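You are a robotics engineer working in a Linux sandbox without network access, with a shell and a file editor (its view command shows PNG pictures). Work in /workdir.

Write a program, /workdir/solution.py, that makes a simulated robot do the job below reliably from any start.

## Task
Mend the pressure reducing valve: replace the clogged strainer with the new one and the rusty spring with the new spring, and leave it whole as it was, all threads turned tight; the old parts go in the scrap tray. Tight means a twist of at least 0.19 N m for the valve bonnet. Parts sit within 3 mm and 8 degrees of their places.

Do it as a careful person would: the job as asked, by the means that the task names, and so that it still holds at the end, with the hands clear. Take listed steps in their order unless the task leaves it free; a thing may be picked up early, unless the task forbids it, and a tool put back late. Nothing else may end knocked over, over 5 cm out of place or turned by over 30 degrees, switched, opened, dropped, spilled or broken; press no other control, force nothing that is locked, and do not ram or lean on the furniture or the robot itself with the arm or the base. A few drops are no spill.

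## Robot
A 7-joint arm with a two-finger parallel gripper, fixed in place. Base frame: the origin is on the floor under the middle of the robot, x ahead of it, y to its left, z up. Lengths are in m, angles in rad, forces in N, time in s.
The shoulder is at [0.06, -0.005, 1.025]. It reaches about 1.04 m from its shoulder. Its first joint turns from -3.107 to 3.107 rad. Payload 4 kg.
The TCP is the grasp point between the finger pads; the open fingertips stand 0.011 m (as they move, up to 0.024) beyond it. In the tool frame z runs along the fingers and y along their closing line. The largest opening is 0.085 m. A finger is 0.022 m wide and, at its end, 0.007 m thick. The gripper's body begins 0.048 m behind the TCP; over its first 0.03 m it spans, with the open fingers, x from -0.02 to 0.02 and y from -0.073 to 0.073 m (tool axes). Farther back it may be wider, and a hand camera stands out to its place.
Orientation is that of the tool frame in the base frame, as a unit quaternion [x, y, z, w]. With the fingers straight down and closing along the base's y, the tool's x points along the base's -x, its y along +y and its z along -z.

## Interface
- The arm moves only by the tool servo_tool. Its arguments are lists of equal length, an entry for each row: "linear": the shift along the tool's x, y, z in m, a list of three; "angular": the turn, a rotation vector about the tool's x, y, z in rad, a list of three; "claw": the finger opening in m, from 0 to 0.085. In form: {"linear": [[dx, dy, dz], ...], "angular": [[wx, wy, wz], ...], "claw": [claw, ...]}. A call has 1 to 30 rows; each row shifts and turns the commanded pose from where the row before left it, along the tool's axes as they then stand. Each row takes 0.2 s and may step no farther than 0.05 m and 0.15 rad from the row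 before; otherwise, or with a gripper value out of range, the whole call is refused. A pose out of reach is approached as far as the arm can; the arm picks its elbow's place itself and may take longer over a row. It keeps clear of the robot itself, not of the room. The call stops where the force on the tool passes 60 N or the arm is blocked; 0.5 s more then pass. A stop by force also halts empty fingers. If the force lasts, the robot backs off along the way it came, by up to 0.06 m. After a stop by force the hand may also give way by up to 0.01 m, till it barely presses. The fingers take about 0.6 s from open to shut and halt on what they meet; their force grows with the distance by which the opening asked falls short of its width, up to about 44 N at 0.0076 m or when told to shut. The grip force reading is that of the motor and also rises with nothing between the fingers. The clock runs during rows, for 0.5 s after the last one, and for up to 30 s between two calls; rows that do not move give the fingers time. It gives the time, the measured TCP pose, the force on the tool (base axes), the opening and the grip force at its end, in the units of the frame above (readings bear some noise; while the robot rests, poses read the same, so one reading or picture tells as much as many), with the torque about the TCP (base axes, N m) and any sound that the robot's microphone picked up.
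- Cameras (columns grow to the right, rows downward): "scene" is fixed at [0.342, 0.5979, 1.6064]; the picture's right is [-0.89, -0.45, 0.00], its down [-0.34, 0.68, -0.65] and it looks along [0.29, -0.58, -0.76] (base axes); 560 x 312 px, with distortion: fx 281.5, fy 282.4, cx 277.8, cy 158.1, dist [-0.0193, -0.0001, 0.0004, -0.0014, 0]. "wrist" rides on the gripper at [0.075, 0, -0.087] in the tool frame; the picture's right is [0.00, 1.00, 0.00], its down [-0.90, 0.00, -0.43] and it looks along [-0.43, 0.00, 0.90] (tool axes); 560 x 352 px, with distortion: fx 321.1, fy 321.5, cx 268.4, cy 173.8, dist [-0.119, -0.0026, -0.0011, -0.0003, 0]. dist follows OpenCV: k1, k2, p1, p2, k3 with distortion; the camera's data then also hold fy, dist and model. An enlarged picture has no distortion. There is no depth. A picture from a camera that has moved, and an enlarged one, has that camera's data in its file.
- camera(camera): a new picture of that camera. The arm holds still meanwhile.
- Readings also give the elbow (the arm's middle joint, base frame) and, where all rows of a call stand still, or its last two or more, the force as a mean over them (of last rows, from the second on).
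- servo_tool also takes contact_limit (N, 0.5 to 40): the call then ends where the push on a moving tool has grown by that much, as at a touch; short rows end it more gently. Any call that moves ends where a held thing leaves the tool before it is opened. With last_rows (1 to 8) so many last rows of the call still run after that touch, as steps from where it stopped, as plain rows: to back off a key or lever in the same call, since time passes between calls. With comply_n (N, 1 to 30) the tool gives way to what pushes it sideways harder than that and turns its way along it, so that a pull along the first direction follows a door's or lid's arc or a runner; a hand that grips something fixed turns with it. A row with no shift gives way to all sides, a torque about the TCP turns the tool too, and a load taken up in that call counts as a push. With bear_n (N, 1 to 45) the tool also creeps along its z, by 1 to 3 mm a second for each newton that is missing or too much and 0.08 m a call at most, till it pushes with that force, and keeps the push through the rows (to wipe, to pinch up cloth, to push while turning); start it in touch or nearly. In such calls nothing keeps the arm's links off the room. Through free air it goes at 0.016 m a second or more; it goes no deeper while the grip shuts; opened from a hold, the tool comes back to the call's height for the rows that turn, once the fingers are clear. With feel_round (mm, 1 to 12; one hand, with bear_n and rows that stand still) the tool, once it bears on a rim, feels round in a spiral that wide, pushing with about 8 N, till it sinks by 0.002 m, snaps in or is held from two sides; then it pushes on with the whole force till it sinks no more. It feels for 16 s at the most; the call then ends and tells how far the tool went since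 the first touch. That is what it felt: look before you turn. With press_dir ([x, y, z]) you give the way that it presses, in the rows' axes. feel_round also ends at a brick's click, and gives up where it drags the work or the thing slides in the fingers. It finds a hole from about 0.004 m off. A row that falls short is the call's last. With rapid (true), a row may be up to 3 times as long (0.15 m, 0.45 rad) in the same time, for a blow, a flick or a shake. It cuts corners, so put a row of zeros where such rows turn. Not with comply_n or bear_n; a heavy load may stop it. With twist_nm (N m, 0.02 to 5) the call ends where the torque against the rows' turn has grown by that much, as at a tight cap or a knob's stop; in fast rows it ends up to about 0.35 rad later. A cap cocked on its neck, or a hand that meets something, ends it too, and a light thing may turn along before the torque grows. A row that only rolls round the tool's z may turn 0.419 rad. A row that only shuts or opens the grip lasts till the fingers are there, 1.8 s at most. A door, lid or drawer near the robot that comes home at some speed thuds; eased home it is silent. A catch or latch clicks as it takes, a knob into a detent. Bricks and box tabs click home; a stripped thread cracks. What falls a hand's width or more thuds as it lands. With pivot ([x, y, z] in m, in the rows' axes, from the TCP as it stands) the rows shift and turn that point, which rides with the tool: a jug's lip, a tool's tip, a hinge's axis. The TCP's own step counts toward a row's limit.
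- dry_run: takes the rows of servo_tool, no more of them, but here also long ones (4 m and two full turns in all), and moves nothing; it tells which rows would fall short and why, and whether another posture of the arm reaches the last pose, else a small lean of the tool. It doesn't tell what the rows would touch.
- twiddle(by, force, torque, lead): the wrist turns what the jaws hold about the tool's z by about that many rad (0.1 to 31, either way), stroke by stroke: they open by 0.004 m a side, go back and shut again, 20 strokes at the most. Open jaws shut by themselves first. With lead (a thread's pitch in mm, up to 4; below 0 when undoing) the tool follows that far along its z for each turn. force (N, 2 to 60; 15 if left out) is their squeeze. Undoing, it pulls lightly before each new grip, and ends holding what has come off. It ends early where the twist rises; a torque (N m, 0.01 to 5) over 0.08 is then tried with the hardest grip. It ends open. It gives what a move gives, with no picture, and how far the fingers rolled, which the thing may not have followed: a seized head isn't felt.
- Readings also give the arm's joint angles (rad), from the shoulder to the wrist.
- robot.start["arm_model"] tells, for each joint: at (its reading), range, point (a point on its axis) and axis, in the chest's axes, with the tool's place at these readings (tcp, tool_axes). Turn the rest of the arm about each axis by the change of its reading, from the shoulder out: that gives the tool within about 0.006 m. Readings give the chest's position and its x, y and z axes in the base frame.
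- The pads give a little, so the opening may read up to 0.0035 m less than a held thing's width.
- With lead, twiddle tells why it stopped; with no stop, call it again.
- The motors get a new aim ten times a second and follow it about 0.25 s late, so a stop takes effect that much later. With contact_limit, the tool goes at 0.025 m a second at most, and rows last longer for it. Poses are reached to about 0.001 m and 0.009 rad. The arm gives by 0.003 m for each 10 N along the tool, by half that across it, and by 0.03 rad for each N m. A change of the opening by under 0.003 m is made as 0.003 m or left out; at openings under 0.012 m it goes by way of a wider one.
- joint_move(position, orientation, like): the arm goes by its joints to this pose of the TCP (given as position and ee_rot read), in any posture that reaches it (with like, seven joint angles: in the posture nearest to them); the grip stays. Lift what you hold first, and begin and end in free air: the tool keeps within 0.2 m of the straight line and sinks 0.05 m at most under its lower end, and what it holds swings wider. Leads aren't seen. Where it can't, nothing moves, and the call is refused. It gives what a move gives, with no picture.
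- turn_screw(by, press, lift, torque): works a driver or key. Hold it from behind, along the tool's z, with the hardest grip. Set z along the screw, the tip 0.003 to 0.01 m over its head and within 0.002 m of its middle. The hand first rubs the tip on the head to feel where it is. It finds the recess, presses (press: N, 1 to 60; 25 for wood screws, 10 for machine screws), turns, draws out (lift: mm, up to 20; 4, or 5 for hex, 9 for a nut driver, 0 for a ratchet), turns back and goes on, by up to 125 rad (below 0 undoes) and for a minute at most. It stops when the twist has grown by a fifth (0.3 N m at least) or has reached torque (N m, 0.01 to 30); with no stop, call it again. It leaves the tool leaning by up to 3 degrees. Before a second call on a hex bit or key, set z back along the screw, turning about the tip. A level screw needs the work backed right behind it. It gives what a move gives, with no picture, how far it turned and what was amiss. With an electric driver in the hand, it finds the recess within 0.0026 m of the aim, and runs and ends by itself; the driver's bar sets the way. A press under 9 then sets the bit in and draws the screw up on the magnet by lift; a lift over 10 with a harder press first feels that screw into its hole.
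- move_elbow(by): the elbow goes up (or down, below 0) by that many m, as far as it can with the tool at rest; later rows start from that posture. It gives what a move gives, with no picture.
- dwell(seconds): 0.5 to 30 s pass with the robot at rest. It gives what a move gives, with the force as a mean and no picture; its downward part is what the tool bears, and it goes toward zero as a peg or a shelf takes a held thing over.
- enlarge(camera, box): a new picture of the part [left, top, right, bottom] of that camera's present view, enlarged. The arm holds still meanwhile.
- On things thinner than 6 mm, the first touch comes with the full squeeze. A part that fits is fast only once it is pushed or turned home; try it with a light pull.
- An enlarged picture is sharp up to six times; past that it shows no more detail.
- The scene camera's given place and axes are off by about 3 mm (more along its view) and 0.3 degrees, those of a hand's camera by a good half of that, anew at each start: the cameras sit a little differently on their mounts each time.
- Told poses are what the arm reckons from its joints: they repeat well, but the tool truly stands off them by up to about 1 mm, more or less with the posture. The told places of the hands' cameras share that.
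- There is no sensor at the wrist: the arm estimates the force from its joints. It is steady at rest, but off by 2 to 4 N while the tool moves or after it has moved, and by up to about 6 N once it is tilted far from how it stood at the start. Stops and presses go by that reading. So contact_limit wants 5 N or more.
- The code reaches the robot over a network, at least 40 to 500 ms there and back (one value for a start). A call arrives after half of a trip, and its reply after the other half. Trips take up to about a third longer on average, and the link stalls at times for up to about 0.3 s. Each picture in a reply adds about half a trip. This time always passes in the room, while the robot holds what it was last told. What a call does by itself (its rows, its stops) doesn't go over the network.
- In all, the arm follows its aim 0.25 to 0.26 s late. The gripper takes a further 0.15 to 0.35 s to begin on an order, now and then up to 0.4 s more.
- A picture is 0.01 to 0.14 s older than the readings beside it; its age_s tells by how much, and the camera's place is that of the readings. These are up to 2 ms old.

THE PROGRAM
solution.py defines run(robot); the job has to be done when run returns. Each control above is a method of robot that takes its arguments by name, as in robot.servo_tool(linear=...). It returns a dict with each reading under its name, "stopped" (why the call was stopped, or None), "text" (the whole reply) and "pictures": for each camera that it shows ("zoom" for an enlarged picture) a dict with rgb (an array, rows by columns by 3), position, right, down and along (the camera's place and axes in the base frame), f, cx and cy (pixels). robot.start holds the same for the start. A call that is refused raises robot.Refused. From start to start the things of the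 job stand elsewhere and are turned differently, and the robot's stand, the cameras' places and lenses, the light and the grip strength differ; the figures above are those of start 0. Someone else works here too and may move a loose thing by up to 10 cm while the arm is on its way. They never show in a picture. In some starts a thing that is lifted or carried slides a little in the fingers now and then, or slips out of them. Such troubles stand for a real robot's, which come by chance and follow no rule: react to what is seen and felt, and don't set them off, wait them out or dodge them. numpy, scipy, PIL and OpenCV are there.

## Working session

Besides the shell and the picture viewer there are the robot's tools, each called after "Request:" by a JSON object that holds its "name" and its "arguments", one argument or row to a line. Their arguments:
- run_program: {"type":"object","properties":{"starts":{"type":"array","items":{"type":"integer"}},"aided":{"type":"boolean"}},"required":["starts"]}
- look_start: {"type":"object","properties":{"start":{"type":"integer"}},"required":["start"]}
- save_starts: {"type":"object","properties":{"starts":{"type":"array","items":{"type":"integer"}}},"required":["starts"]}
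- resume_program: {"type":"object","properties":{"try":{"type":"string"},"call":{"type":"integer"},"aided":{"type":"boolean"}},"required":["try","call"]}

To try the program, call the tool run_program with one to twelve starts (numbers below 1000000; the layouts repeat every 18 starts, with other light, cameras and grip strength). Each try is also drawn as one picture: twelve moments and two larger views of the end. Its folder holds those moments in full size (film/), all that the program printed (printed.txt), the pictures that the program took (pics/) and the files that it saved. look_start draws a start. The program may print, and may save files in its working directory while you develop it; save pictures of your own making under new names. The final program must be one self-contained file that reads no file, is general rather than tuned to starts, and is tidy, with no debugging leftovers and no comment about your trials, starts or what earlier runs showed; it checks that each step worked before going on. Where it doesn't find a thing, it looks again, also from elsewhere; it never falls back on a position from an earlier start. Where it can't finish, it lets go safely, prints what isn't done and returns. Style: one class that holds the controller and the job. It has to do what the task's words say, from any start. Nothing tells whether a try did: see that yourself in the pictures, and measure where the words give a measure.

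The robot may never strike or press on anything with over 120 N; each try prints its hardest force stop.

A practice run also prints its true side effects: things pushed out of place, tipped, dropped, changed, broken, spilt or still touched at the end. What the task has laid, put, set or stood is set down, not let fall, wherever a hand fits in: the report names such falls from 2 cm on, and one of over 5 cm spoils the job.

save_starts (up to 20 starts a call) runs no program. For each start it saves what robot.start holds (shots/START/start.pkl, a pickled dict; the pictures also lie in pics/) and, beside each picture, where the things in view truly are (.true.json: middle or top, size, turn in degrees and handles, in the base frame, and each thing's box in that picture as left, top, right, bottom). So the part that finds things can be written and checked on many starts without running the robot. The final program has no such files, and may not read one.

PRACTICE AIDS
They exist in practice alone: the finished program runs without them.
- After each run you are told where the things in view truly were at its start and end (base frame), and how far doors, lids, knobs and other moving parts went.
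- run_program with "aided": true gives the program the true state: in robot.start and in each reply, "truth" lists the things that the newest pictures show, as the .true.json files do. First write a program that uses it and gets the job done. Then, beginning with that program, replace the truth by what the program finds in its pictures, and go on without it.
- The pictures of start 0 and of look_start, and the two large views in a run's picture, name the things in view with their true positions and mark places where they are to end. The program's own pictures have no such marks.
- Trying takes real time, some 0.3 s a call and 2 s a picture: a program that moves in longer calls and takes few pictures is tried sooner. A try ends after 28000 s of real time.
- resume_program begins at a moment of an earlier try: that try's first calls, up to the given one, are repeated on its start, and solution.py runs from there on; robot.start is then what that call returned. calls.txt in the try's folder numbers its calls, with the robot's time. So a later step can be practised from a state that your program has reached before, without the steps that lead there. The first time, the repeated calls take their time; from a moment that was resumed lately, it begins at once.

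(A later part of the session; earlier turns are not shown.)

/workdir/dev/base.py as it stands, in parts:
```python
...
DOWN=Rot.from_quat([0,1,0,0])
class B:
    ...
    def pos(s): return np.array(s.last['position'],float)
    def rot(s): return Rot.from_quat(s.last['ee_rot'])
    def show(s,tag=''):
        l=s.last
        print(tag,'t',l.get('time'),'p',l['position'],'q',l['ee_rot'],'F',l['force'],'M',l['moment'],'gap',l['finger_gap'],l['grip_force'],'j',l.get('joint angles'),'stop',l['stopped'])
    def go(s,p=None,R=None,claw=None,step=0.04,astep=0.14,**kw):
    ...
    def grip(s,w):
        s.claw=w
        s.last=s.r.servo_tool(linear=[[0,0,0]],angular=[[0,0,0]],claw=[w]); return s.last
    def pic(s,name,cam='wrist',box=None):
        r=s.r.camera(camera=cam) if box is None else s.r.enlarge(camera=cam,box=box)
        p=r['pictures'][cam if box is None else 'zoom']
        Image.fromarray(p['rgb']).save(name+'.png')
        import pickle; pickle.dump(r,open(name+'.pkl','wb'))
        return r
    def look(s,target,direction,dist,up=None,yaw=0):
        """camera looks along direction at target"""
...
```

Request:
{"name": "run_program", "arguments": {
  "starts": [1],
  "aided": true
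}}

```text
start 1: the program ran to its end; ended at 7 s after 10 calls; force stops 0; side effects: none; picture: runs/003_start1/film.png
truly, at the start (base frame, m): new strainer middle [0.406, 0.041, 0.774], turned -30.0 degrees; new spring middle [0.447, 0.125, 0.752], turned -3.0 degrees; valve bonnet middle [0.515, -0.21, 0.853], turned -90.0 degrees; scrap top [0.517, 0.223, 0.744], turned -95.0 degrees; spares board middle [0.52, 0.018, 0.748], turned -86.0 degrees
truly, at the end (base frame, m): new strainer middle [0.406, 0.041, 0.774], turned -30.0 degrees; new spring middle [0.447, 0.125, 0.752], turned -3.0 degrees; valve bonnet middle [0.515, -0.21, 0.853], turned -90.0 degrees; scrap top [0.517, 0.223, 0.744], turned -95.0 degrees; reducing valve stand middle [0.515, -0.21, 0.775], turned -90.0 degrees; spares board middle [0.52, 0.018, 0.748], turned -86.0 degrees
1.51 times; it has an f, cx and cy of its own
{'position': array([0.0903, 0.5347, 1.5194]), 'right': array([-0.8125, -0.583 ,  0.    ]), 'down': array([-0.4239,  0.5907, -0.6866]), 'along': array([ 0.4003, -0.5578, -0.727 ]), 'f': 584.6, 'cx': 437.0, 'cy': 225.4, 'age_s': 0.036, 'rgb': (312, 560, 3)}
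dict_keys(['stopped', 'text', '1.51 times; it has an f, cx and cy of its own', 'truth', 'pictures'])
[0.58278844 0.         1.10007008] [0.         0.98550548 0.         0.16964357]
time: 2.2
position: [0.5832, -0.0004, 1.1002]
ee_rot: [0.003, 0.986, 0.0, 0.168]
force: [-0.6, 1.6, -0.1]
moment: [-0.33, -0.21, -0.13]
finger_gap: 0.0852
grip_force: 0.2
joint angles: [-2.356, -0.644, -1.585, 1.407, -0.859, 1.431, -2.47]
elbow: [0.2343, 0.19, 1.358]
joints allow a turn about the tool's z of: [0.698, -5.934]
chest position: [-0.0001, -0.0001, 1.0248]
chest axes: [[1.0, 0.0, 0.0], [0.0, 1.0, 0.0], [0.0, 0.0, 1.0]]
dict_keys(['stopped', 'text', 'time', 'position', 'ee_rot', 'force', 'moment', 'finger_gap', 'grip_force', 'joint angles', 'elbow', "joints allow a turn about the tool's z of", 'chest position', 'chest axes', 'truth', 'pictures']) dict_keys([])
 t 6.5 p [0.412, -0.2113, 0.9267] q [-0.004, 0.956, 0.0, 0.295] F [0.2, 1.4, 0.0] M [-0.34, 0.03, -0.1] gap 0.0852 0.1 j [-3.06, -0.585, -1.71, 2.267, -1.375, 1.187, -0.991] stop None
[{'name': 'new strainer', 'centre': [0.406, 0.041, 0.774], 'size': [0.037, 0.037, 0.034], 'yaw': -30.0, 'tilt': 0, 'foot_top_z': [0.757, 0.791]}, {'name': 'new spring', 'centre': [0.447, 0.125, 0.752], 'size': [0.026, 0.025, 0.04], 'yaw': -3.0, 'tilt': 90, 'foot_top_z': [0.736, 0.769]}, {'name': 'valve bonnet', 'centre': [0.515, -0.21, 0.853], 'size': [0.058, 0.058, 0.109], 'yaw': -90.0, 'tilt': 0, 'foot_top_z': [0.798, 0.907]}, {'name': 'scrap', 'top': [0.517, 0.223, 0.744], 'size': [0.144, 0.184], 'yaw': -95.0}, {'name': 'reducing valve stand', 'centre': [0.515, -0.21, 0.775], 'size': [0.22, 0.14, 0.07], 'yaw': -90.0, 'tilt': 0, 'foot_top_z': [0.74, 0.81]}, {'name': 'spares board', 'centre': [0.52, 0.018, 0.748], 'size': [0.17, 0.24, 0.017], 'yaw':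 -86.0, 'tilt': 0, 'foot_top_z': [0.74, 0.757]}]
```

```bash
cd /workdir; ls -R runs/003_start1; cat runs/003_start1/calls.txt; cd runs/003_start1; python3 -c "
from PIL import Image
ims=[Image.open(f'card{i}.png').rotate(180) for i in [4,3,2,1]]
w,h=ims[0].size
M=Image.new('RGB',(2*w,2*h))
for i,im in enumerate(ims):M.paste(im,((i%2)*w,(i//2)*h))
M.save('/workdir/dev/a.png')
ims=[Image.open(f).rotate(a) for f,a in [('card0.png',180),('card_scene.png',0),('valve0.png',180),('valve1.png',180)]]
M=Image.new('RGB',(2*w,2*h))
for i,im in enumerate(ims):M.paste(im,((i%2)*w,(i//2)*h))
M.save('/workdir/dev/b.png')
"
```

```text
runs/003_start1:
calls.txt
card0.pkl
card0.png
card1.pkl
card1.png
card2.pkl
card2.png
card3.pkl
card3.png
card4.pkl
card4.png
card_scene.pkl
card_scene.png
film
film.png
pics
printed.txt
solution.py
valve0.pkl
valve0.png
valve1.pkl
valve1.png

runs/003_start1/film:
00_0s.png
01_0s.png
02_0s.png
03_6s.png
04_6s.png
05_6s.png
06_6s.png
07_6s.png
08_6s.png
09_7s.png
10_7s.png
11_7s.png

runs/003_start1/pics:
000_scene.json
000_scene.png
000_wrist.json
000_wrist.png
001_zoom.json
001_zoom.png
003_wrist.json
003_wrist.png
004_zoom.json
004_zoom.png
005_zoom.json
005_zoom.png
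006_zoom.json
006_zoom.png
007_zoom.json
007_zoom.png
010_wrist.json
010_wrist.png
011_zoom.json
011_zoom.png
1 0.1 s enlarge
2 2.2 s servo_tool
3 2.3 s camera
4 2.6 s enlarge
5 2.9 s enlarge
6 3.2 s enlarge
7 3.5 s enlarge
8 6.5 s servo_tool
9 6.6 s camera
10 6.9 s enlarge
```

View /workdir/dev/a.png

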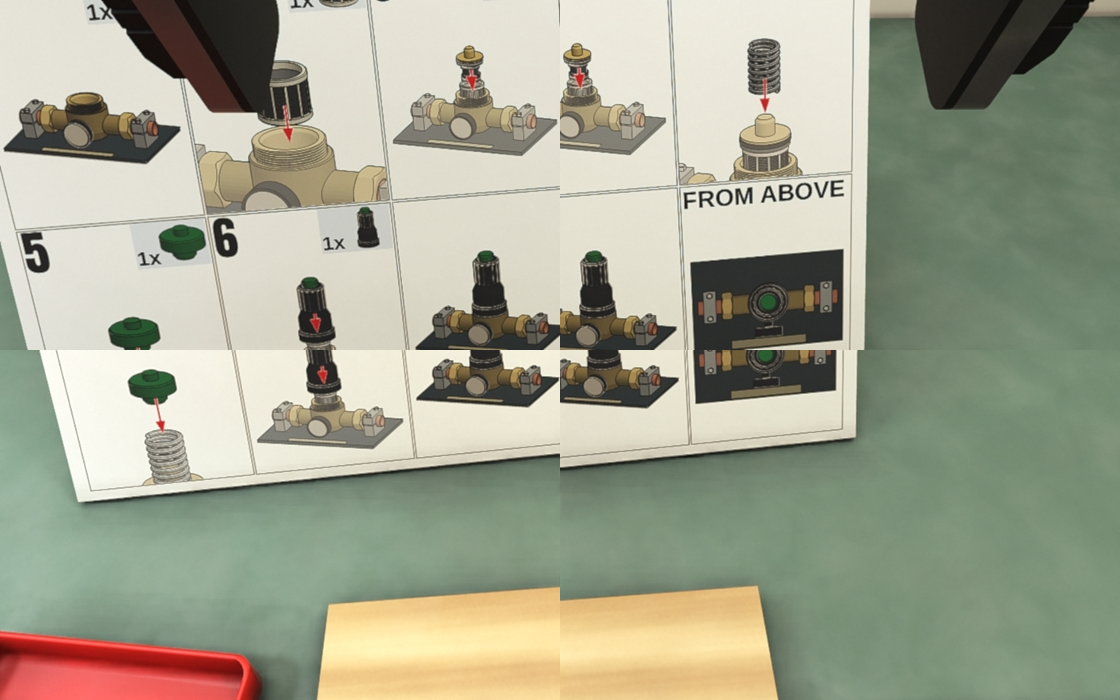

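View /workdir/dev/b.png

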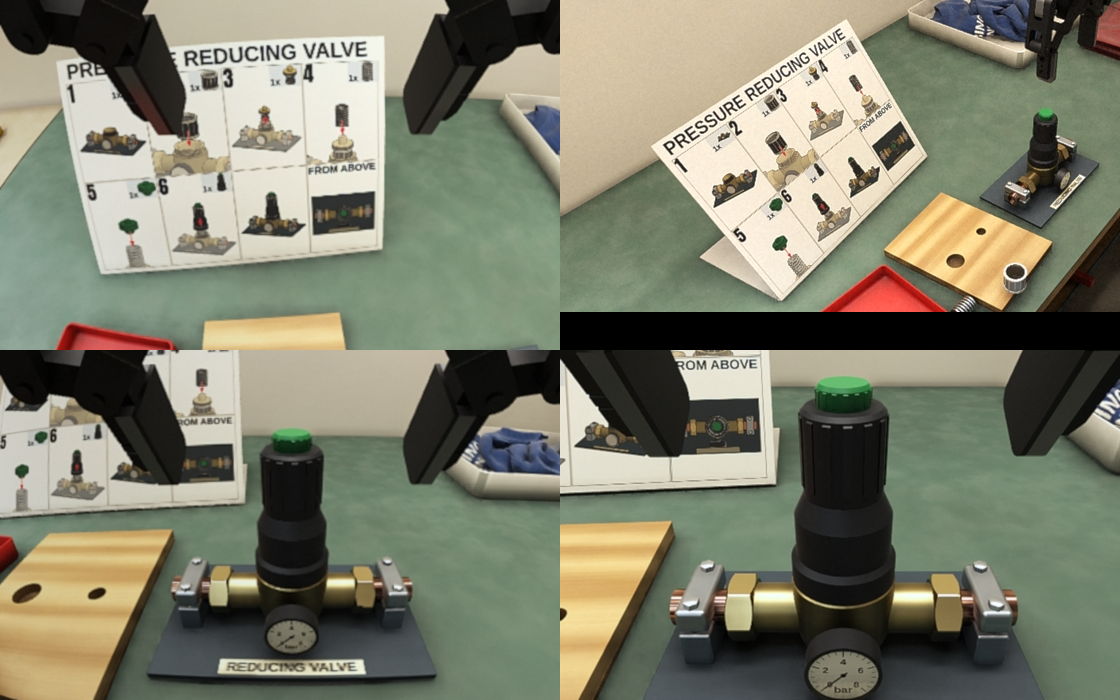

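```bash
cd /workdir; cat > dev/e2.py <<'E'
def run(robot):
    b=B(robot)
    p,R=b.look([0.78,0.05,0.93],[0.8,0,-0.6],0.33)
    b.go(p,R);b.grip(0.085)
    b.pic('card0')
    for i,bx in enumerate([[150,90,290,230],[270,90,410,230],[150,-0,290,120],[270,0,410,120]]):
        b.pic(f'card{i+1}','wrist',bx)
    v=np.array([0.515,-0.21])
    b.go([v[0],v[1],0.96],DOWN);b.show()
    b.go([v[0],v[1],0.96],DOWN);b.show()
    b.pic('above')
    b.go([v[0],v[1],0.878],DOWN,step=0.02);b.show()
    b.grip(0.0);b.show()
    for k in range(4):
        b.last=robot.twiddle(by=-6.28,force=40,lead=-2)
        print(b.last['text'])
        b.pic(f'tw{k}','scene',[270,60,350,160])
        print([t for t in b.r.camera(camera='scene')['truth'] if 'bonnet' in t['name']])
        if b.last['finger_gap']<0.043: break
E
cat dev/base.py dev/e2.py > solution.py
```

```text
(no output)
```

Request:
{"name": "run_program", "arguments": {
  "starts": [1],
  "aided": true
}}

```text
start 1: the program ran to its end; ended at 169 s after 24 calls; force stops 0; side effects: none; picture: runs/004_start1/film.png
truly, at the start (base frame, m): new strainer middle [0.406, 0.041, 0.774], turned -30.0 degrees; new spring middle [0.447, 0.125, 0.752], turned -3.0 degrees; valve bonnet middle [0.515, -0.21, 0.853], turned -90.0 degrees; scrap top [0.517, 0.223, 0.744], turned -95.0 degrees; spares board middle [0.52, 0.018, 0.748], turned -86.0 degrees
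truly, at the end (base frame, m): new strainer middle [0.406, 0.041, 0.774], turned -30.0 degrees; new spring middle [0.447, 0.125, 0.752], turned -3.0 degrees; valve bonnet middle [0.515, -0.21, 0.861], turned -92.0 degrees; scrap top [0.517, 0.223, 0.744], turned -95.0 degrees; reducing valve stand middle [0.515, -0.21, 0.775], turned -90.0 degrees; spares board middle [0.52, 0.018, 0.748], turned -86.0 degrees; reducing valve leaflet middle [0.819, 0.083, 0.873], turned -84.0 degrees
[0.001, 1.0, 0.001, 0.002] F [0.8, 0.7, 0.0] M [-0.14, 0.07, 0.06] gap 0.0423 26.7 j [-2.971, -0.951, -1.876, 1.541, -0.927, 1.34, -1.946] stop None
time: 48.0
position: [0.5154, -0.2097, 0.8798]
ee_rot: [1.0, -0.007, -0.001, -0.003]
force: [0.1, 1.9, 0.3]
mean force: [0.08, 1.8, 0.22]
moment: [-0.29, 0.01, 0.08]
finger_gap: 0.0639
grip_force: 0.1
joint angles: [-2.964, -0.977, -1.833, 1.532, -0.955, 1.382, 1.199]
elbow: [0.4039, 0.075, 1.255]
chest position: [-0.0001, -0.0001, 1.0248]
chest axes: [[1.0, 0.0, 0.0], [0.0, 1.0, 0.0], [0.0, 0.0, 1.0]]
fingers rolled: -6.283
strokes: 4
[{'name': 'valve bonnet', 'centre': [0.515, -0.21, 0.855], 'size': [0.058, 0.058, 0.109], 'yaw': -90.0, 'tilt': 0, 'foot_top_z': [0.8, 0.909]}]
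time: 88.8
position: [0.5155, -0.2098, 0.8822]
ee_rot: [1.0, -0.01, -0.003, -0.003]
force: [-0.3, 0.5, -0.5]
mean force: [-0.25, 0.51, -0.43]
moment: [-0.2, -0.11, 0.0]
finger_gap: 0.0639
grip_force: 0.0
joint angles: [-2.964, -0.981, -1.822, 1.522, -0.955, 1.398, 1.189]
elbow: [0.4052, 0.0759, 1.253]
chest position: [-0.0001, -0.0001, 1.0248]
chest axes: [[1.0, 0.0, 0.0], [0.0, 1.0, 0.0], [0.0, 0.0, 1.0]]
fingers rolled: -6.283
strokes: 4
[{'name': 'valve bonnet', 'centre': [0.515, -0.21, 0.857], 'size': [0.058, 0.058, 0.109], 'yaw': -90.0, 'tilt': 0, 'foot_top_z': [0.802, 0.911]}]
time: 128.7
position: [0.5152, -0.2095, 0.8843]
ee_rot: [1.0, -0.009, -0.009, 0.003]
force: [0.7, 0.6, -0.7]
mean force: [0.63, 0.62, -0.75]
moment: [-0.29, 0.02, 0.1]
finger_gap: 0.0639
grip_force: 0.1
joint angles: [-2.953, -0.984, -1.813, 1.515, -0.942, 1.401, 1.18]
elbow: [0.4051, 0.0789, 1.252]
chest position: [-0.0001, -0.0001, 1.0248]
chest axes: [[1.0, 0.0, 0.0], [0.0, 1.0, 0.0], [0.0, 0.0, 1.0]]
fingers rolled: -6.283
strokes: 4
[{'name': 'valve bonnet', 'centre': [0.515, -0.21, 0.859], 'size': [0.058, 0.058, 0.109], 'yaw': -91.0, 'tilt': 0, 'foot_top_z': [0.804, 0.913]}]
time: 168.8
position: [0.5154, -0.2095, 0.8869]
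ee_rot: [1.0, -0.013, -0.012, 0.004]
force: [0.0, 0.6, -1.2]
mean force: [0.07, 0.65, -1.1]
moment: [-0.11, -0.07, -0.03]
finger_gap: 0.0639
grip_force: 0.1
joint angles: [-2.953, -0.984, -1.81, 1.506, -0.937, 1.41, 1.164]
elbow: [0.4051, 0.0789, 1.252]
chest position: [-0.0001, -0.0001, 1.0248]
chest axes: [[1.0, 0.0, 0.0], [0.0, 1.0, 0.0], [0.0, 0.0, 1.0]]
fingers rolled: -6.283
strokes: 4
[{'name': 'valve bonnet', 'centre': [0.515, -0.21, 0.861], 'size': [0.058, 0.058, 0.109], 'yaw': -92.0, 'tilt': 0, 'foot_top_z': [0.806, 0.915]}]
```

```bash
cd /workdir; head -c 1500 runs/004_start1/printed.txt; cat runs/004_start1/calls.txt; cat > dev/tile.py <<'E'
import sys
from PIL import Image
# usage: tile out cols file[:rot] ...
out,cols=sys.argv[1],int(sys.argv[2])
ims=[]
for f in sys.argv[3:]:
    a=0
    if f.endswith(':r'): f=f[:-2];a=180
    ims.append(Image.open(f).convert('RGB').rotate(a))
w=max(i.size[0] for i in ims);h=max(i.size[1] for i in ims)
M=Image.new('RGB',(cols*w,((len(ims)+cols-1)//cols)*h))
for i,im in enumerate(ims):M.paste(im,((i%cols)*w,(i//cols)*h))
M.save(out)
E
cd runs/004_start1; python3 ../../dev/tile.py ../../dev/a.png 2 card2.png:r card1.png:r card4.png:r card3.png:r above.png:r tw3.png
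```

```text
 t 6.6 p [0.5137, -0.2105, 0.9603] q [0.001, 1.0, -0.001, -0.001] F [-0.4, 1.0, -0.8] M [-0.21, -0.1, 0.01] gap 0.0852 0.0 j [-2.964, -0.853, -1.808, 1.415, -0.822, 1.497, -2.023] stop None
 t 7.5 p [0.5154, -0.2096, 0.9612] q [0.0, 1.0, -0.003, -0.001] F [-0.5, 1.2, -0.6] M [-0.25, -0.16, -0.02] gap 0.0852 0.0 j [-2.96, -0.853, -1.805, 1.41, -0.822, 1.499, -2.028] stop None
 t 9.4 p [0.5151, -0.2094, 0.8775] q [0.001, 1.0, 0.001, 0.001] F [0.8, 0.5, 0.4] M [-0.07, 0.05, 0.07] gap 0.0852 0.1 j [-2.972, -0.951, -1.878, 1.543, -0.927, 1.34, -1.946] stop None
 t 11.6 p [0.5153, -0.2096, 0.8779] q [0.001, 1.0, 0.001, 0.002] F [0.8, 0.7, 0.0] M [-0.14, 0.07, 0.06] gap 0.0423 26.7 j [-2.971, -0.951, -1.876, 1.541, -0.927, 1.34, -1.946] stop None
time: 48.0
position: [0.5154, -0.2097, 0.8798]
ee_rot: [1.0, -0.007, -0.001, -0.003]
force: [0.1, 1.9, 0.3]
mean force: [0.08, 1.8, 0.22]
moment: [-0.29, 0.01, 0.08]
finger_gap: 0.0639
grip_force: 0.1
joint angles: [-2.964, -0.977, -1.833, 1.532, -0.955, 1.382, 1.199]
elbow: [0.4039, 0.075, 1.255]
chest position: [-0.0001, -0.0001, 1.0248]
chest axes: [[1.0, 0.0, 0.0], [0.0, 1.0, 0.0], [0.0, 0.0, 1.0]]
fingers rolled: -6.283
strokes: 4
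[{'name': 'valve bonnet', 'centre': [0.515, -0.21, 0.855], 'size': [0.058, 0.058, 0.109], 'yaw': -90.0, 'tilt': 0, 'foot_top_z': [0.8, 0.909]}]
time: 88.8
position: [0.5155, -0.2098, 0.8822]
ee_rot: [1.0, -0.01, -0.003, -0.003]
force: [-0.3, 0.5, -0.5]
mean force: [-0.25, 0.51, -0.43]
moment: [-0.2, -0.11, 0.1 2.1 s servo_tool
2 3.0 s servo_tool
3 3.1 s camera
4 3.4 s enlarge
5 3.7 s enlarge
6 4.0 s enlarge
7 4.2 s enlarge
8 6.6 s servo_tool
9 7.5 s servo_tool
10 7.6 s camera
11 9.4 s servo_tool
12 11.6 s servo_tool
13 48.0 s twiddle
14 48.1 s enlarge
15 48.4 s camera
16 88.8 s twiddle
17 89.0 s enlarge
18 89.3 s camera
19 128.7 s twiddle
20 128.8 s enlarge
21 129.0 s camera
22 168.8 s twiddle
23 168.9 s enlarge
24 169.2 s camera
```

View /workdir/dev/a.png

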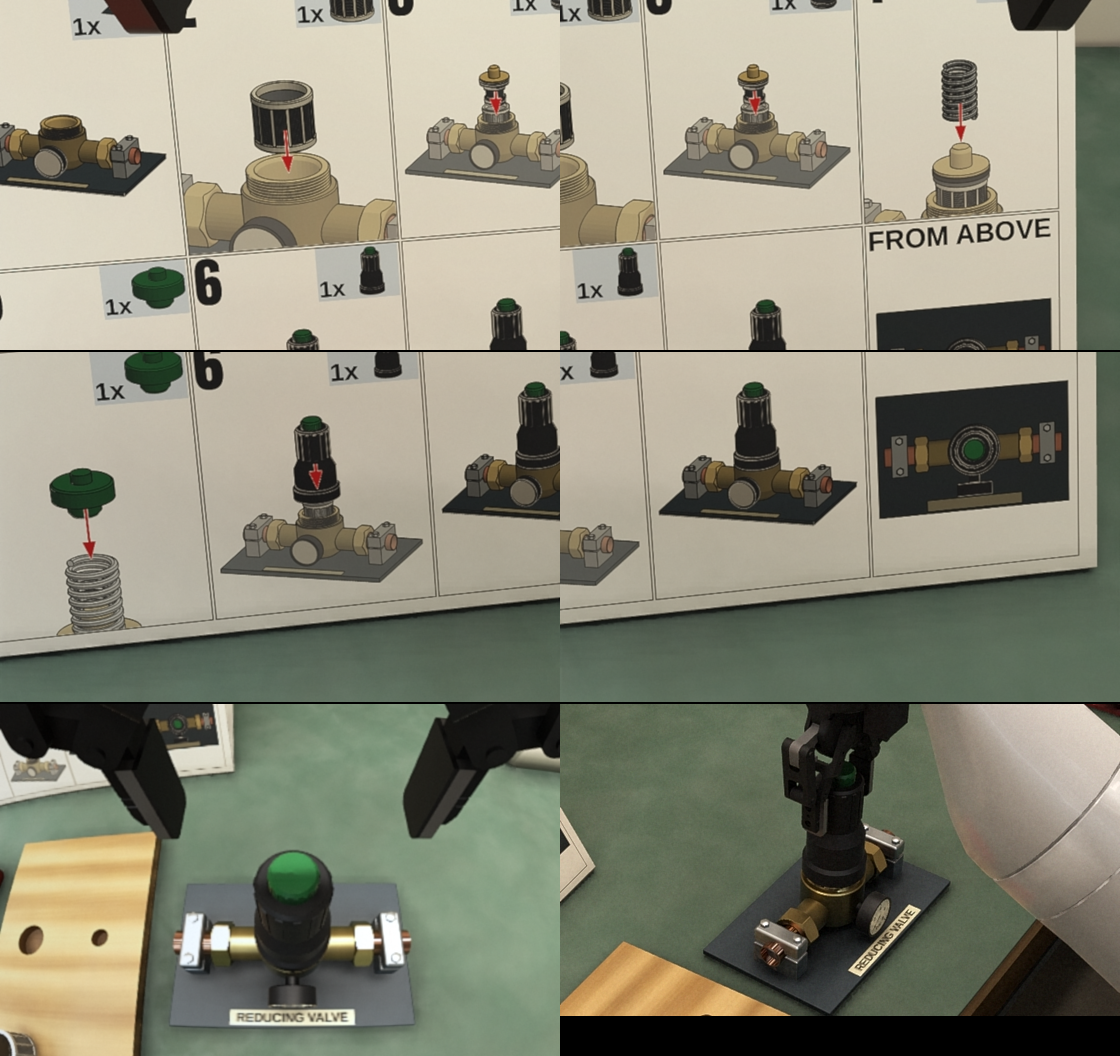

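```bash
cd /workdir; cat > dev/e3.py <<'E'
def run(robot):
    b=B(robot)
    v=np.array([0.515,-0.21])
    for k in range(4):
        b.last=robot.twiddle(by=-3.14,force=40,lead=-2)
        print(b.last['text'])
        print([t for t in b.r.camera(camera='scene')['truth'] if 'bonnet' in t['name']])
        if b.last['finger_gap']<0.047: break
    b.claw=0.0
    b.go(b.pos()+[0,0,0.01],step=0.005,contact_limit=10);b.show()
    b.pic('a','scene',[270,60,350,160])
    b.go(b.pos()+[0,0,0.11],step=0.01,contact_limit=10);b.show()
    r=b.pic('b','scene',[270,60,350,160])
    for t in r['truth']: print(t)
    print(b.last['text'])
E
cat dev/base.py dev/e3.py > solution.py
```

```text
(no output)
```

Request:
{"name": "resume_program", "arguments": {
  "try": "runs/004_start1",
  "call": 22,
  "aided": true
}}

```text
start 1: the program ran to its end; ended at 271 s after 10 calls; force stops 0; side effects: none; picture: runs/005_start1/film.png
truly, at the start (base frame, m): new strainer middle [0.406, 0.041, 0.774], turned -30.0 degrees; new spring middle [0.447, 0.125, 0.752], turned -3.0 degrees; valve bonnet middle [0.515, -0.21, 0.853], turned -90.0 degrees; scrap top [0.517, 0.223, 0.744], turned -95.0 degrees; spares board middle [0.52, 0.018, 0.748], turned -86.0 degrees
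truly, at the end (base frame, m): new strainer middle [0.406, 0.041, 0.774], turned -30.0 degrees; new spring middle [0.447, 0.125, 0.752], turned -3.0 degrees; valve bonnet middle [0.522, -0.215, 0.862], turned 96.0 degrees; scrap top [0.517, 0.223, 0.744], turned -95.0 degrees; reducing valve stand middle [0.515, -0.21, 0.775], turned -90.0 degrees; spares board middle [0.52, 0.018, 0.748], turned -86.0 degrees
sition: [-0.0001, -0.0001, 1.0248]
chest axes: [[1.0, 0.0, 0.0], [0.0, 1.0, 0.0], [0.0, 0.0, 1.0]]
fingers rolled: -3.142
strokes: 6
[{'name': 'valve bonnet', 'centre': [0.515, -0.21, 0.861], 'size': [0.058, 0.058, 0.109], 'yaw': 91.0, 'tilt': 0, 'foot_top_z': [0.806, 0.915]}]
time: 263.5
position: [0.4969, -0.2265, 0.8941]
ee_rot: [0.997, -0.08, -0.014, 0.0]
force: [-0.4, 0.1, 0.4]
mean force: [-0.63, 0.24, 0.39]
moment: [0.02, -0.08, 0.05]
finger_gap: 0.0
grip_force: 21.6
joint angles: [-2.988, -0.981, -1.777, 1.522, -0.939, 1.438, 1.096]
elbow: [0.407, 0.0672, 1.2541]
chest position: [-0.0001, -0.0001, 1.0248]
chest axes: [[1.0, 0.0, 0.0], [0.0, 1.0, 0.0], [0.0, 0.0, 1.0]]
fingers rolled: -0.908
strokes: 2
stopped: the grip shut on nothing
[{'name': 'valve bonnet', 'centre': [0.528, -0.223, 0.862], 'size': [0.058, 0.058, 0.109], 'yaw': 91.0, 'tilt': 20, 'foot_top_z': [0.797, 0.927]}]
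 t 265.0 p [0.4966, -0.2265, 0.9044] q [0.997, -0.08, -0.014, 0.0] F [-0.2, 0.7, -0.1] M [-0.15, -0.08, 0.04] gap 0.0 21.6 j [-2.986, -0.967, -1.766, 1.51, -0.925, 1.456, 1.089] stop None
 t 270.3 p [0.4969, -0.2259, 1.0148] q [0.997, -0.08, -0.014, 0.0] F [0.2, 1.3, -0.9] M [-0.23, -0.05, 0.0] gap 0.0 21.7 j [-3.0, -0.84, -1.695, 1.304, -0.81, 1.672, 0.99] stop None
{'name': 'new strainer', 'centre': [0.406, 0.041, 0.774], 'size': [0.037, 0.037, 0.034], 'yaw': -30.0, 'tilt': 0, 'foot_top_z': [0.757, 0.791]}
{'name': 'new spring', 'centre': [0.447, 0.125, 0.752], 'size': [0.026, 0.025, 0.04], 'yaw': -3.0, 'tilt': 90, 'foot_top_z': [0.736, 0.769]}
{'name': 'valve bonnet', 'centre': [0.522, -0.215, 0.862], 'size': [0.058, 0.058, 0.109], 'yaw': 96.0, 'tilt': 7, 'foot_top_z': [0.803, 0.921]}
{'name': 'scrap', 'top': [0.517, 0.223, 0.744], 'size': [0.144, 0.184], 'yaw': -95.0}
{'name': 'reducing valve stand', 'centre': [0.515, -0.21, 0.775], 'size': [0.22, 0.14, 0.07], 'yaw': -90.0, 'tilt': 0, 'foot_top_z': [0.74, 0.81]}
{'name': 'spares board', 'centre': [0.52, 0.018, 0.748], 'size': [0.17, 0.24, 0.017], 'yaw': -86.0, 'tilt': 0, 'foot_top_z': [0.74, 0.757]}
time: 270.3
position: [0.4969, -0.2259, 1.0148]
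ee_rot: [0.997, -0.08, -0.014, 0.0]
force: [0.2, 1.3, -0.9]
moment: [-0.23, -0.05, 0.0]
finger_gap: 0.0
grip_force: 21.7
joint angles: [-3.0, -0.84, -1.695, 1.304, -0.81, 1.672, 0.99]
elbow: [0.3721, 0.057, 1.301]
joints allow a turn about the tool's z of: [4.189, -2.094]
chest position: [-0.0001, -0.0001, 1.0248]
chest axes: [[1.0, 0.0, 0.0], [0.0, 1.0, 0.0], [0.0, 0.0, 1.0]]
```

```bash
cd /workdir; grep -v -e chest -e elbow -e "^force" runs/005_start1/printed.txt | head -50; cat runs/005_start1/calls.txt | tail -12; cd runs/005_start1; python3 ../../dev/tile.py ../../dev/a.png 2 a.png b.png
```

```text
time: 192.1
position: [0.516, -0.2089, 0.8889]
ee_rot: [1.0, -0.014, -0.01, 0.009]
mean force: [-1.4, 0.11, -0.16]
moment: [-0.25, -0.2, 0.06]
finger_gap: 0.0639
grip_force: 0.1
joint angles: [-2.944, -0.979, -1.806, 1.511, -0.934, 1.4, 1.159]
fingers rolled: -3.142
strokes: 3
[{'name': 'valve bonnet', 'centre': [0.515, -0.21, 0.861], 'size': [0.058, 0.058, 0.109], 'yaw': 89.0, 'tilt': 0, 'foot_top_z': [0.806, 0.915]}]
time: 236.3
position: [0.5026, -0.2088, 0.8919]
ee_rot: [0.998, -0.053, -0.013, 0.002]
mean force: [-0.65, 1.62, -0.42]
moment: [-0.31, -0.11, 0.05]
finger_gap: 0.0636
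grip_force: 0.0
joint angles: [-2.944, -0.972, -1.787, 1.539, -0.932, 1.417, 1.115]
fingers rolled: -3.142
strokes: 6
[{'name': 'valve bonnet', 'centre': [0.515, -0.21, 0.861], 'size': [0.058, 0.058, 0.109], 'yaw': 91.0, 'tilt': 0, 'foot_top_z': [0.806, 0.915]}]
time: 263.5
position: [0.4969, -0.2265, 0.8941]
ee_rot: [0.997, -0.08, -0.014, 0.0]
mean force: [-0.63, 0.24, 0.39]
moment: [0.02, -0.08, 0.05]
finger_gap: 0.0
grip_force: 21.6
joint angles: [-2.988, -0.981, -1.777, 1.522, -0.939, 1.438, 1.096]
fingers rolled: -0.908
strokes: 2
stopped: the grip shut on nothing
[{'name': 'valve bonnet', 'centre': [0.528, -0.223, 0.862], 'size': [0.058, 0.058, 0.109], 'yaw': 91.0, 'tilt': 20, 'foot_top_z': [0.797, 0.927]}]
 t 265.0 p [0.4966, -0.2265, 0.9044] q [0.997, -0.08, -0.014, 0.0] F [-0.2, 0.7, -0.1] M [-0.15, -0.08, 0.04] gap 0.0 21.6 j [-2.986, -0.967, -1.766, 1.51, -0.925, 1.456, 1.089] stop None
 t 270.3 p [0.4969, -0.2259, 1.0148] q [0.997, -0.08, -0.014, 0.0] F [0.2, 1.3, -0.9] M [-0.23, -0.05, 0.0] gap 0.0 21.7 j [-3.0, -0.84, -1.695, 1.304, -0.81, 1.672, 0.99] stop None
{'name': 'new strainer', 'centre': [0.406, 0.041, 0.774], 'size': [0.037, 0.037, 0.034], 'yaw': -30.0, 'tilt': 0, 'foot_top_z': [0.757, 0.791]}
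{'name': 'new spring', 'centre': [0.447, 0.125, 0.752], 'size': [0.026, 0.025, 0.04], 'yaw': -3.0, 'tilt': 90, 'foot_top_z': [0.736, 0.769]}
{'name': 'valve bonnet', 'centre': [0.522, -0.215, 0.862], 'size': [0.058, 0.058, 0.109], 'yaw': 96.0, 'tilt': 7, 'foot_top_z': [0.803, 0.921]}
{'name': 'scrap', 'top': [0.517, 0.223, 0.744], 'size': [0.144, 0.184], 'yaw': -95.0}
{'name': 'reducing valve stand', 'centre': [0.515, -0.21, 0.775], 'size': [0.22, 0.14, 0.07], 'yaw': -90.0, 'tilt': 0, 'foot_top_z': [0.74, 0.81]}
{'name': 'spares board', 'centre': [0.52, 0.018, 0.748], 'size': [0.17, 0.24, 0.017], 'yaw': -86.0, 'tilt': 0, 'foot_top_z': [0.74, 0.757]}
time: 270.3
position: [0.4969, -0.2259, 1.0148]
ee_rot: [0.997, -0.08, -0.014, 0.0]
moment: [-0.23, -0.05, 0.0]
finger_gap: 0.0
grip_force: 21.7
joint angles: [-3.0, -0.84, -1.695, 1.304, -0.81, 1.672, 0.99]
joints allow a turn about the tool's z of: [4.189, -2.094]
21 129.0 s camera
22 168.8 s twiddle
23 192.1 s twiddle
24 192.2 s camera
25 236.3 s twiddle
26 236.4 s camera
27 263.5 s twiddle
28 263.6 s camera
29 265.0 s servo_tool
30 265.1 s enlarge
31 270.3 s servo_tool
32 270.4 s enlarge
```

View /workdir/dev/a.png

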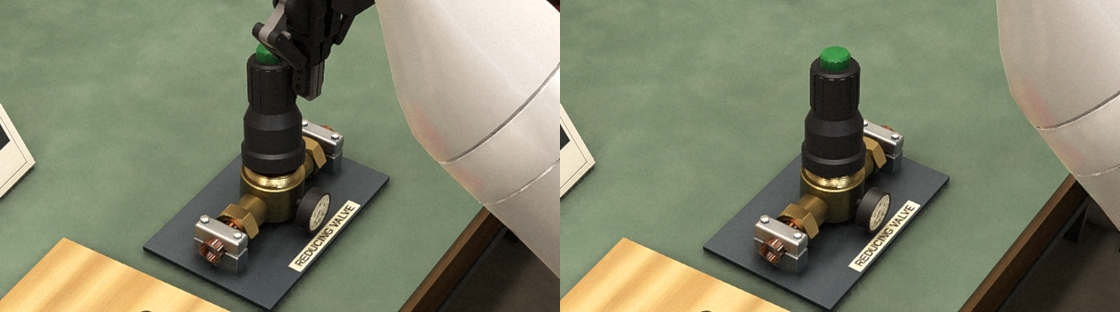

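```bash
cd /workdir; cat >> dev/base.py <<'E'
    def roll(s,ang,lead=0.002,claw=None,step=0.4,**kw):
        if claw is not None: s.claw=claw
        n=int(np.ceil(abs(ang)/step))
        s.last=s.r.servo_tool(linear=[[0,0,lead*ang/n/2/np.pi]]*n,angular=[[0,0,ang/n]]*n,claw=[s.claw]*n,**kw)
        return s.last
    def room(s): return s.last["joints allow a turn about the tool's z of"]
    def yaw(s):
        x=s.rot().apply([-1,0,0]); return np.arctan2(x[1],x[0])
    def truth(s,name=None,cam='wrist'):
        T=s.r.camera(camera=cam)['truth']
        for t in T:
            if name is None or name in t['name']: print('   ',t)
def dn(yaw): return Rot.from_euler('z',yaw)*DOWN
E
cat > dev/e3.py <<'E'
def run(robot):
    b=B(robot)
    v=np.array([0.515,-0.21])
    b.go([v[0],v[1],1.0],DOWN);b.show()
    b.go([v[0],v[1],0.878],DOWN,claw=0.07,step=0.02);b.show()
    total=0
    while total<4.2*2*np.pi:
        b.claw=0.06
        b.roll(b.room()[0]-0.15,0);b.show('back')
        b.go([v[0],v[1],0.878+total/2/np.pi*0.002],dn(b.yaw()));b.show('centre')
        b.grip(0);b.show('grip')
        a=min(-b.room()[1]-0.15,4.2*2*np.pi-total+1e-6)
        b.roll(-a);b.show('turn')
        total+=a
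        b.truth('bonnet','scene')
        if total<4.2*2*np.pi: b.grip(0.06)
    b.go(b.pos()+[0,0,0.01],step=0.005,contact_limit=10);b.show()
    b.pic('a','scene',[270,60,350,160])
    b.go(b.pos()+[0,0,0.09],step=0.01,contact_limit=10);b.show()
    r=b.pic('b','scene',[270,60,350,160])
    for t in r['truth']: print(t)
    b.go([v[0],v[1]-0.15,0.98],DOWN);b.show()
    b.pic('held')
    b.go([v[0],v[1]-0.15,0.83],DOWN);b.show()
    b.go([v[0],v[1]-0.15,0.81],DOWN,step=0.004,contact_limit=6);b.show()
    b.grip(0.085)
    b.go([v[0],v[1]-0.15,0.98],DOWN);b.show()
    p,R=b.look([0.515,-0.21,0.83],[0.9,0,-0.3],0.22)
    b.go(p+[0,0,0.1],R);b.go(p,R);b.show()
    b.pic('valve0');b.pic('valve1','wrist',[200,60,340,260]);b.truth()
E
cat dev/base.py dev/e3.py > solution.py
```

```text
(no output)
```

Request:
{"name": "run_program", "arguments": {
  "starts": [1],
  "aided": true
}}

```text
start 1: the program ran to its end; ended at 98 s after 47 calls; force stops 0; side effects: none; picture: runs/006_start1/film.png
truly, at the start (base frame, m): new strainer middle [0.406, 0.041, 0.774], turned -30.0 degrees; new spring middle [0.447, 0.125, 0.752], turned -3.0 degrees; valve bonnet middle [0.515, -0.21, 0.853], turned -90.0 degrees; scrap top [0.517, 0.223, 0.744], turned -95.0 degrees; spares board middle [0.52, 0.018, 0.748], turned -86.0 degrees
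truly, at the end (base frame, m): new strainer middle [0.406, 0.041, 0.774], turned -30.0 degrees; valve cartridge middle [0.515, -0.21, 0.822], turned -90.0 degrees; new spring middle [0.447, 0.125, 0.752], turned -3.0 degrees; spring plate middle [0.515, -0.21, 0.877], turned -90.0 degrees; clogged strainer middle [0.515, -0.21, 0.809], turned -90.0 degrees; rusty spring middle [0.515, -0.21, 0.855], turned -90.0 degrees; scrap top [0.517, 0.223, 0.744], turned -95.0 degrees; reducing valve stand middle [0.515, -0.21, 0.775], turned -90.0 degrees; spares board middle [0.52, 0.018, 0.748], turned -86.0 degrees
', 'centre': [0.819, 0.083, 0.873], 'size': [0.42, 0.193, 0.265], 'yaw': -84.0, 'tilt': 0, 'foot_top_z': [0.74, 1.005]}
 t 87.5 p [0.516, -0.2537, 0.9843] q [-0.504, 0.864, -0.001, 0.001] F [-0.3, 1.4, -1.4] M [-0.17, -0.08, 0.03] gap 0.044 27.2 j [-3.058, -0.99, -1.569, 1.288, -1.011, 1.723, -0.836] stop None
 t 88.6 p [0.5165, -0.2542, 0.9828] q [-0.497, 0.868, -0.002, 0.001] F [-1.1, 1.5, -1.4] M [-0.22, -0.19, 0.02] gap 0.044 27.2 j [-3.06, -0.993, -1.569, 1.286, -1.014, 1.723, -0.853] stop None
 t 91.3 p [0.5216, -0.2596, 0.9671] q [-0.459, 0.889, -0.006, 0.001] F [-0.5, 1.6, -1.4] M [-0.21, -0.13, 0.08] gap 0.044 26.6 j [-3.065, -1.037, -1.548, 1.3, -1.063, 1.716, -0.92] stop None
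 t 93.5 p [0.5214, -0.2592, 0.9671] q [-0.459, 0.889, -0.005, 0.001] F [-0.4, 1.3, -0.2] M [-0.15, -0.13, 0.1] gap 0.0848 0.1 j [-3.063, -1.026, -1.566, 1.3, -1.047, 1.703, -0.927] stop None
 t 97.0 p [0.4211, -0.2094, 0.9771] q [0.001, 0.919, -0.004, 0.394] F [0.5, -0.7, 0.1] M [-0.08, 0.06, 0.0] gap 0.0848 0.0 j [-3.063, -0.6, -1.539, 2.328, -1.477, 1.433, -0.864] stop None
    {'name': 'new strainer', 'centre': [0.406, 0.041, 0.774], 'size': [0.037, 0.037, 0.034], 'yaw': -30.0, 'tilt': 0, 'foot_top_z': [0.757, 0.791]}
    {'name': 'valve cartridge', 'centre': [0.515, -0.21, 0.822], 'size': [0.041, 0.041, 0.054], 'yaw': -90.0, 'tilt': 0, 'foot_top_z': [0.795, 0.849]}
    {'name': 'new spring', 'centre': [0.447, 0.125, 0.752], 'size': [0.026, 0.025, 0.04], 'yaw': -3.0, 'tilt': 90, 'foot_top_z': [0.736, 0.769]}
    {'name': 'spring plate', 'centre': [0.515, -0.21, 0.877], 'size': [0.029, 0.029, 0.023], 'yaw': -90.0, 'tilt': 0, 'foot_top_z': [0.866, 0.889]}
    {'name': 'valve bonnet', 'centre': [0.483, -0.645, 0.766], 'size': [0.058, 0.058, 0.109], 'yaw': 107.0, 'tilt': 96, 'foot_top_z': [0.722, 0.81]}
    {'name': 'clogged strainer', 'centre': [0.515, -0.21, 0.809], 'size': [0.037, 0.037, 0.034], 'yaw': -90.0, 'tilt': 0, 'foot_top_z': [0.792, 0.826]}
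    {'name': 'rusty spring', 'centre': [0.515, -0.21, 0.855], 'size': [0.026, 0.025, 0.04], 'yaw': -90.0, 'tilt': 0, 'foot_top_z': [0.835, 0.875]}
    {'name': 'scrap', 'top': [0.517, 0.223, 0.744], 'size': [0.144, 0.184], 'yaw': -95.0}
    {'name': 'reducing valve stand', 'centre': [0.515, -0.21, 0.775], 'size': [0.22, 0.14, 0.07], 'yaw': -90.0, 'tilt': 0, 'foot_top_z': [0.74, 0.81]}
    {'name': 'spares board', 'centre': [0.52, 0.018, 0.748], 'size': [0.17, 0.24, 0.017], 'yaw': -86.0, 'tilt': 0, 'foot_top_z': [0.74, 0.757]}
```

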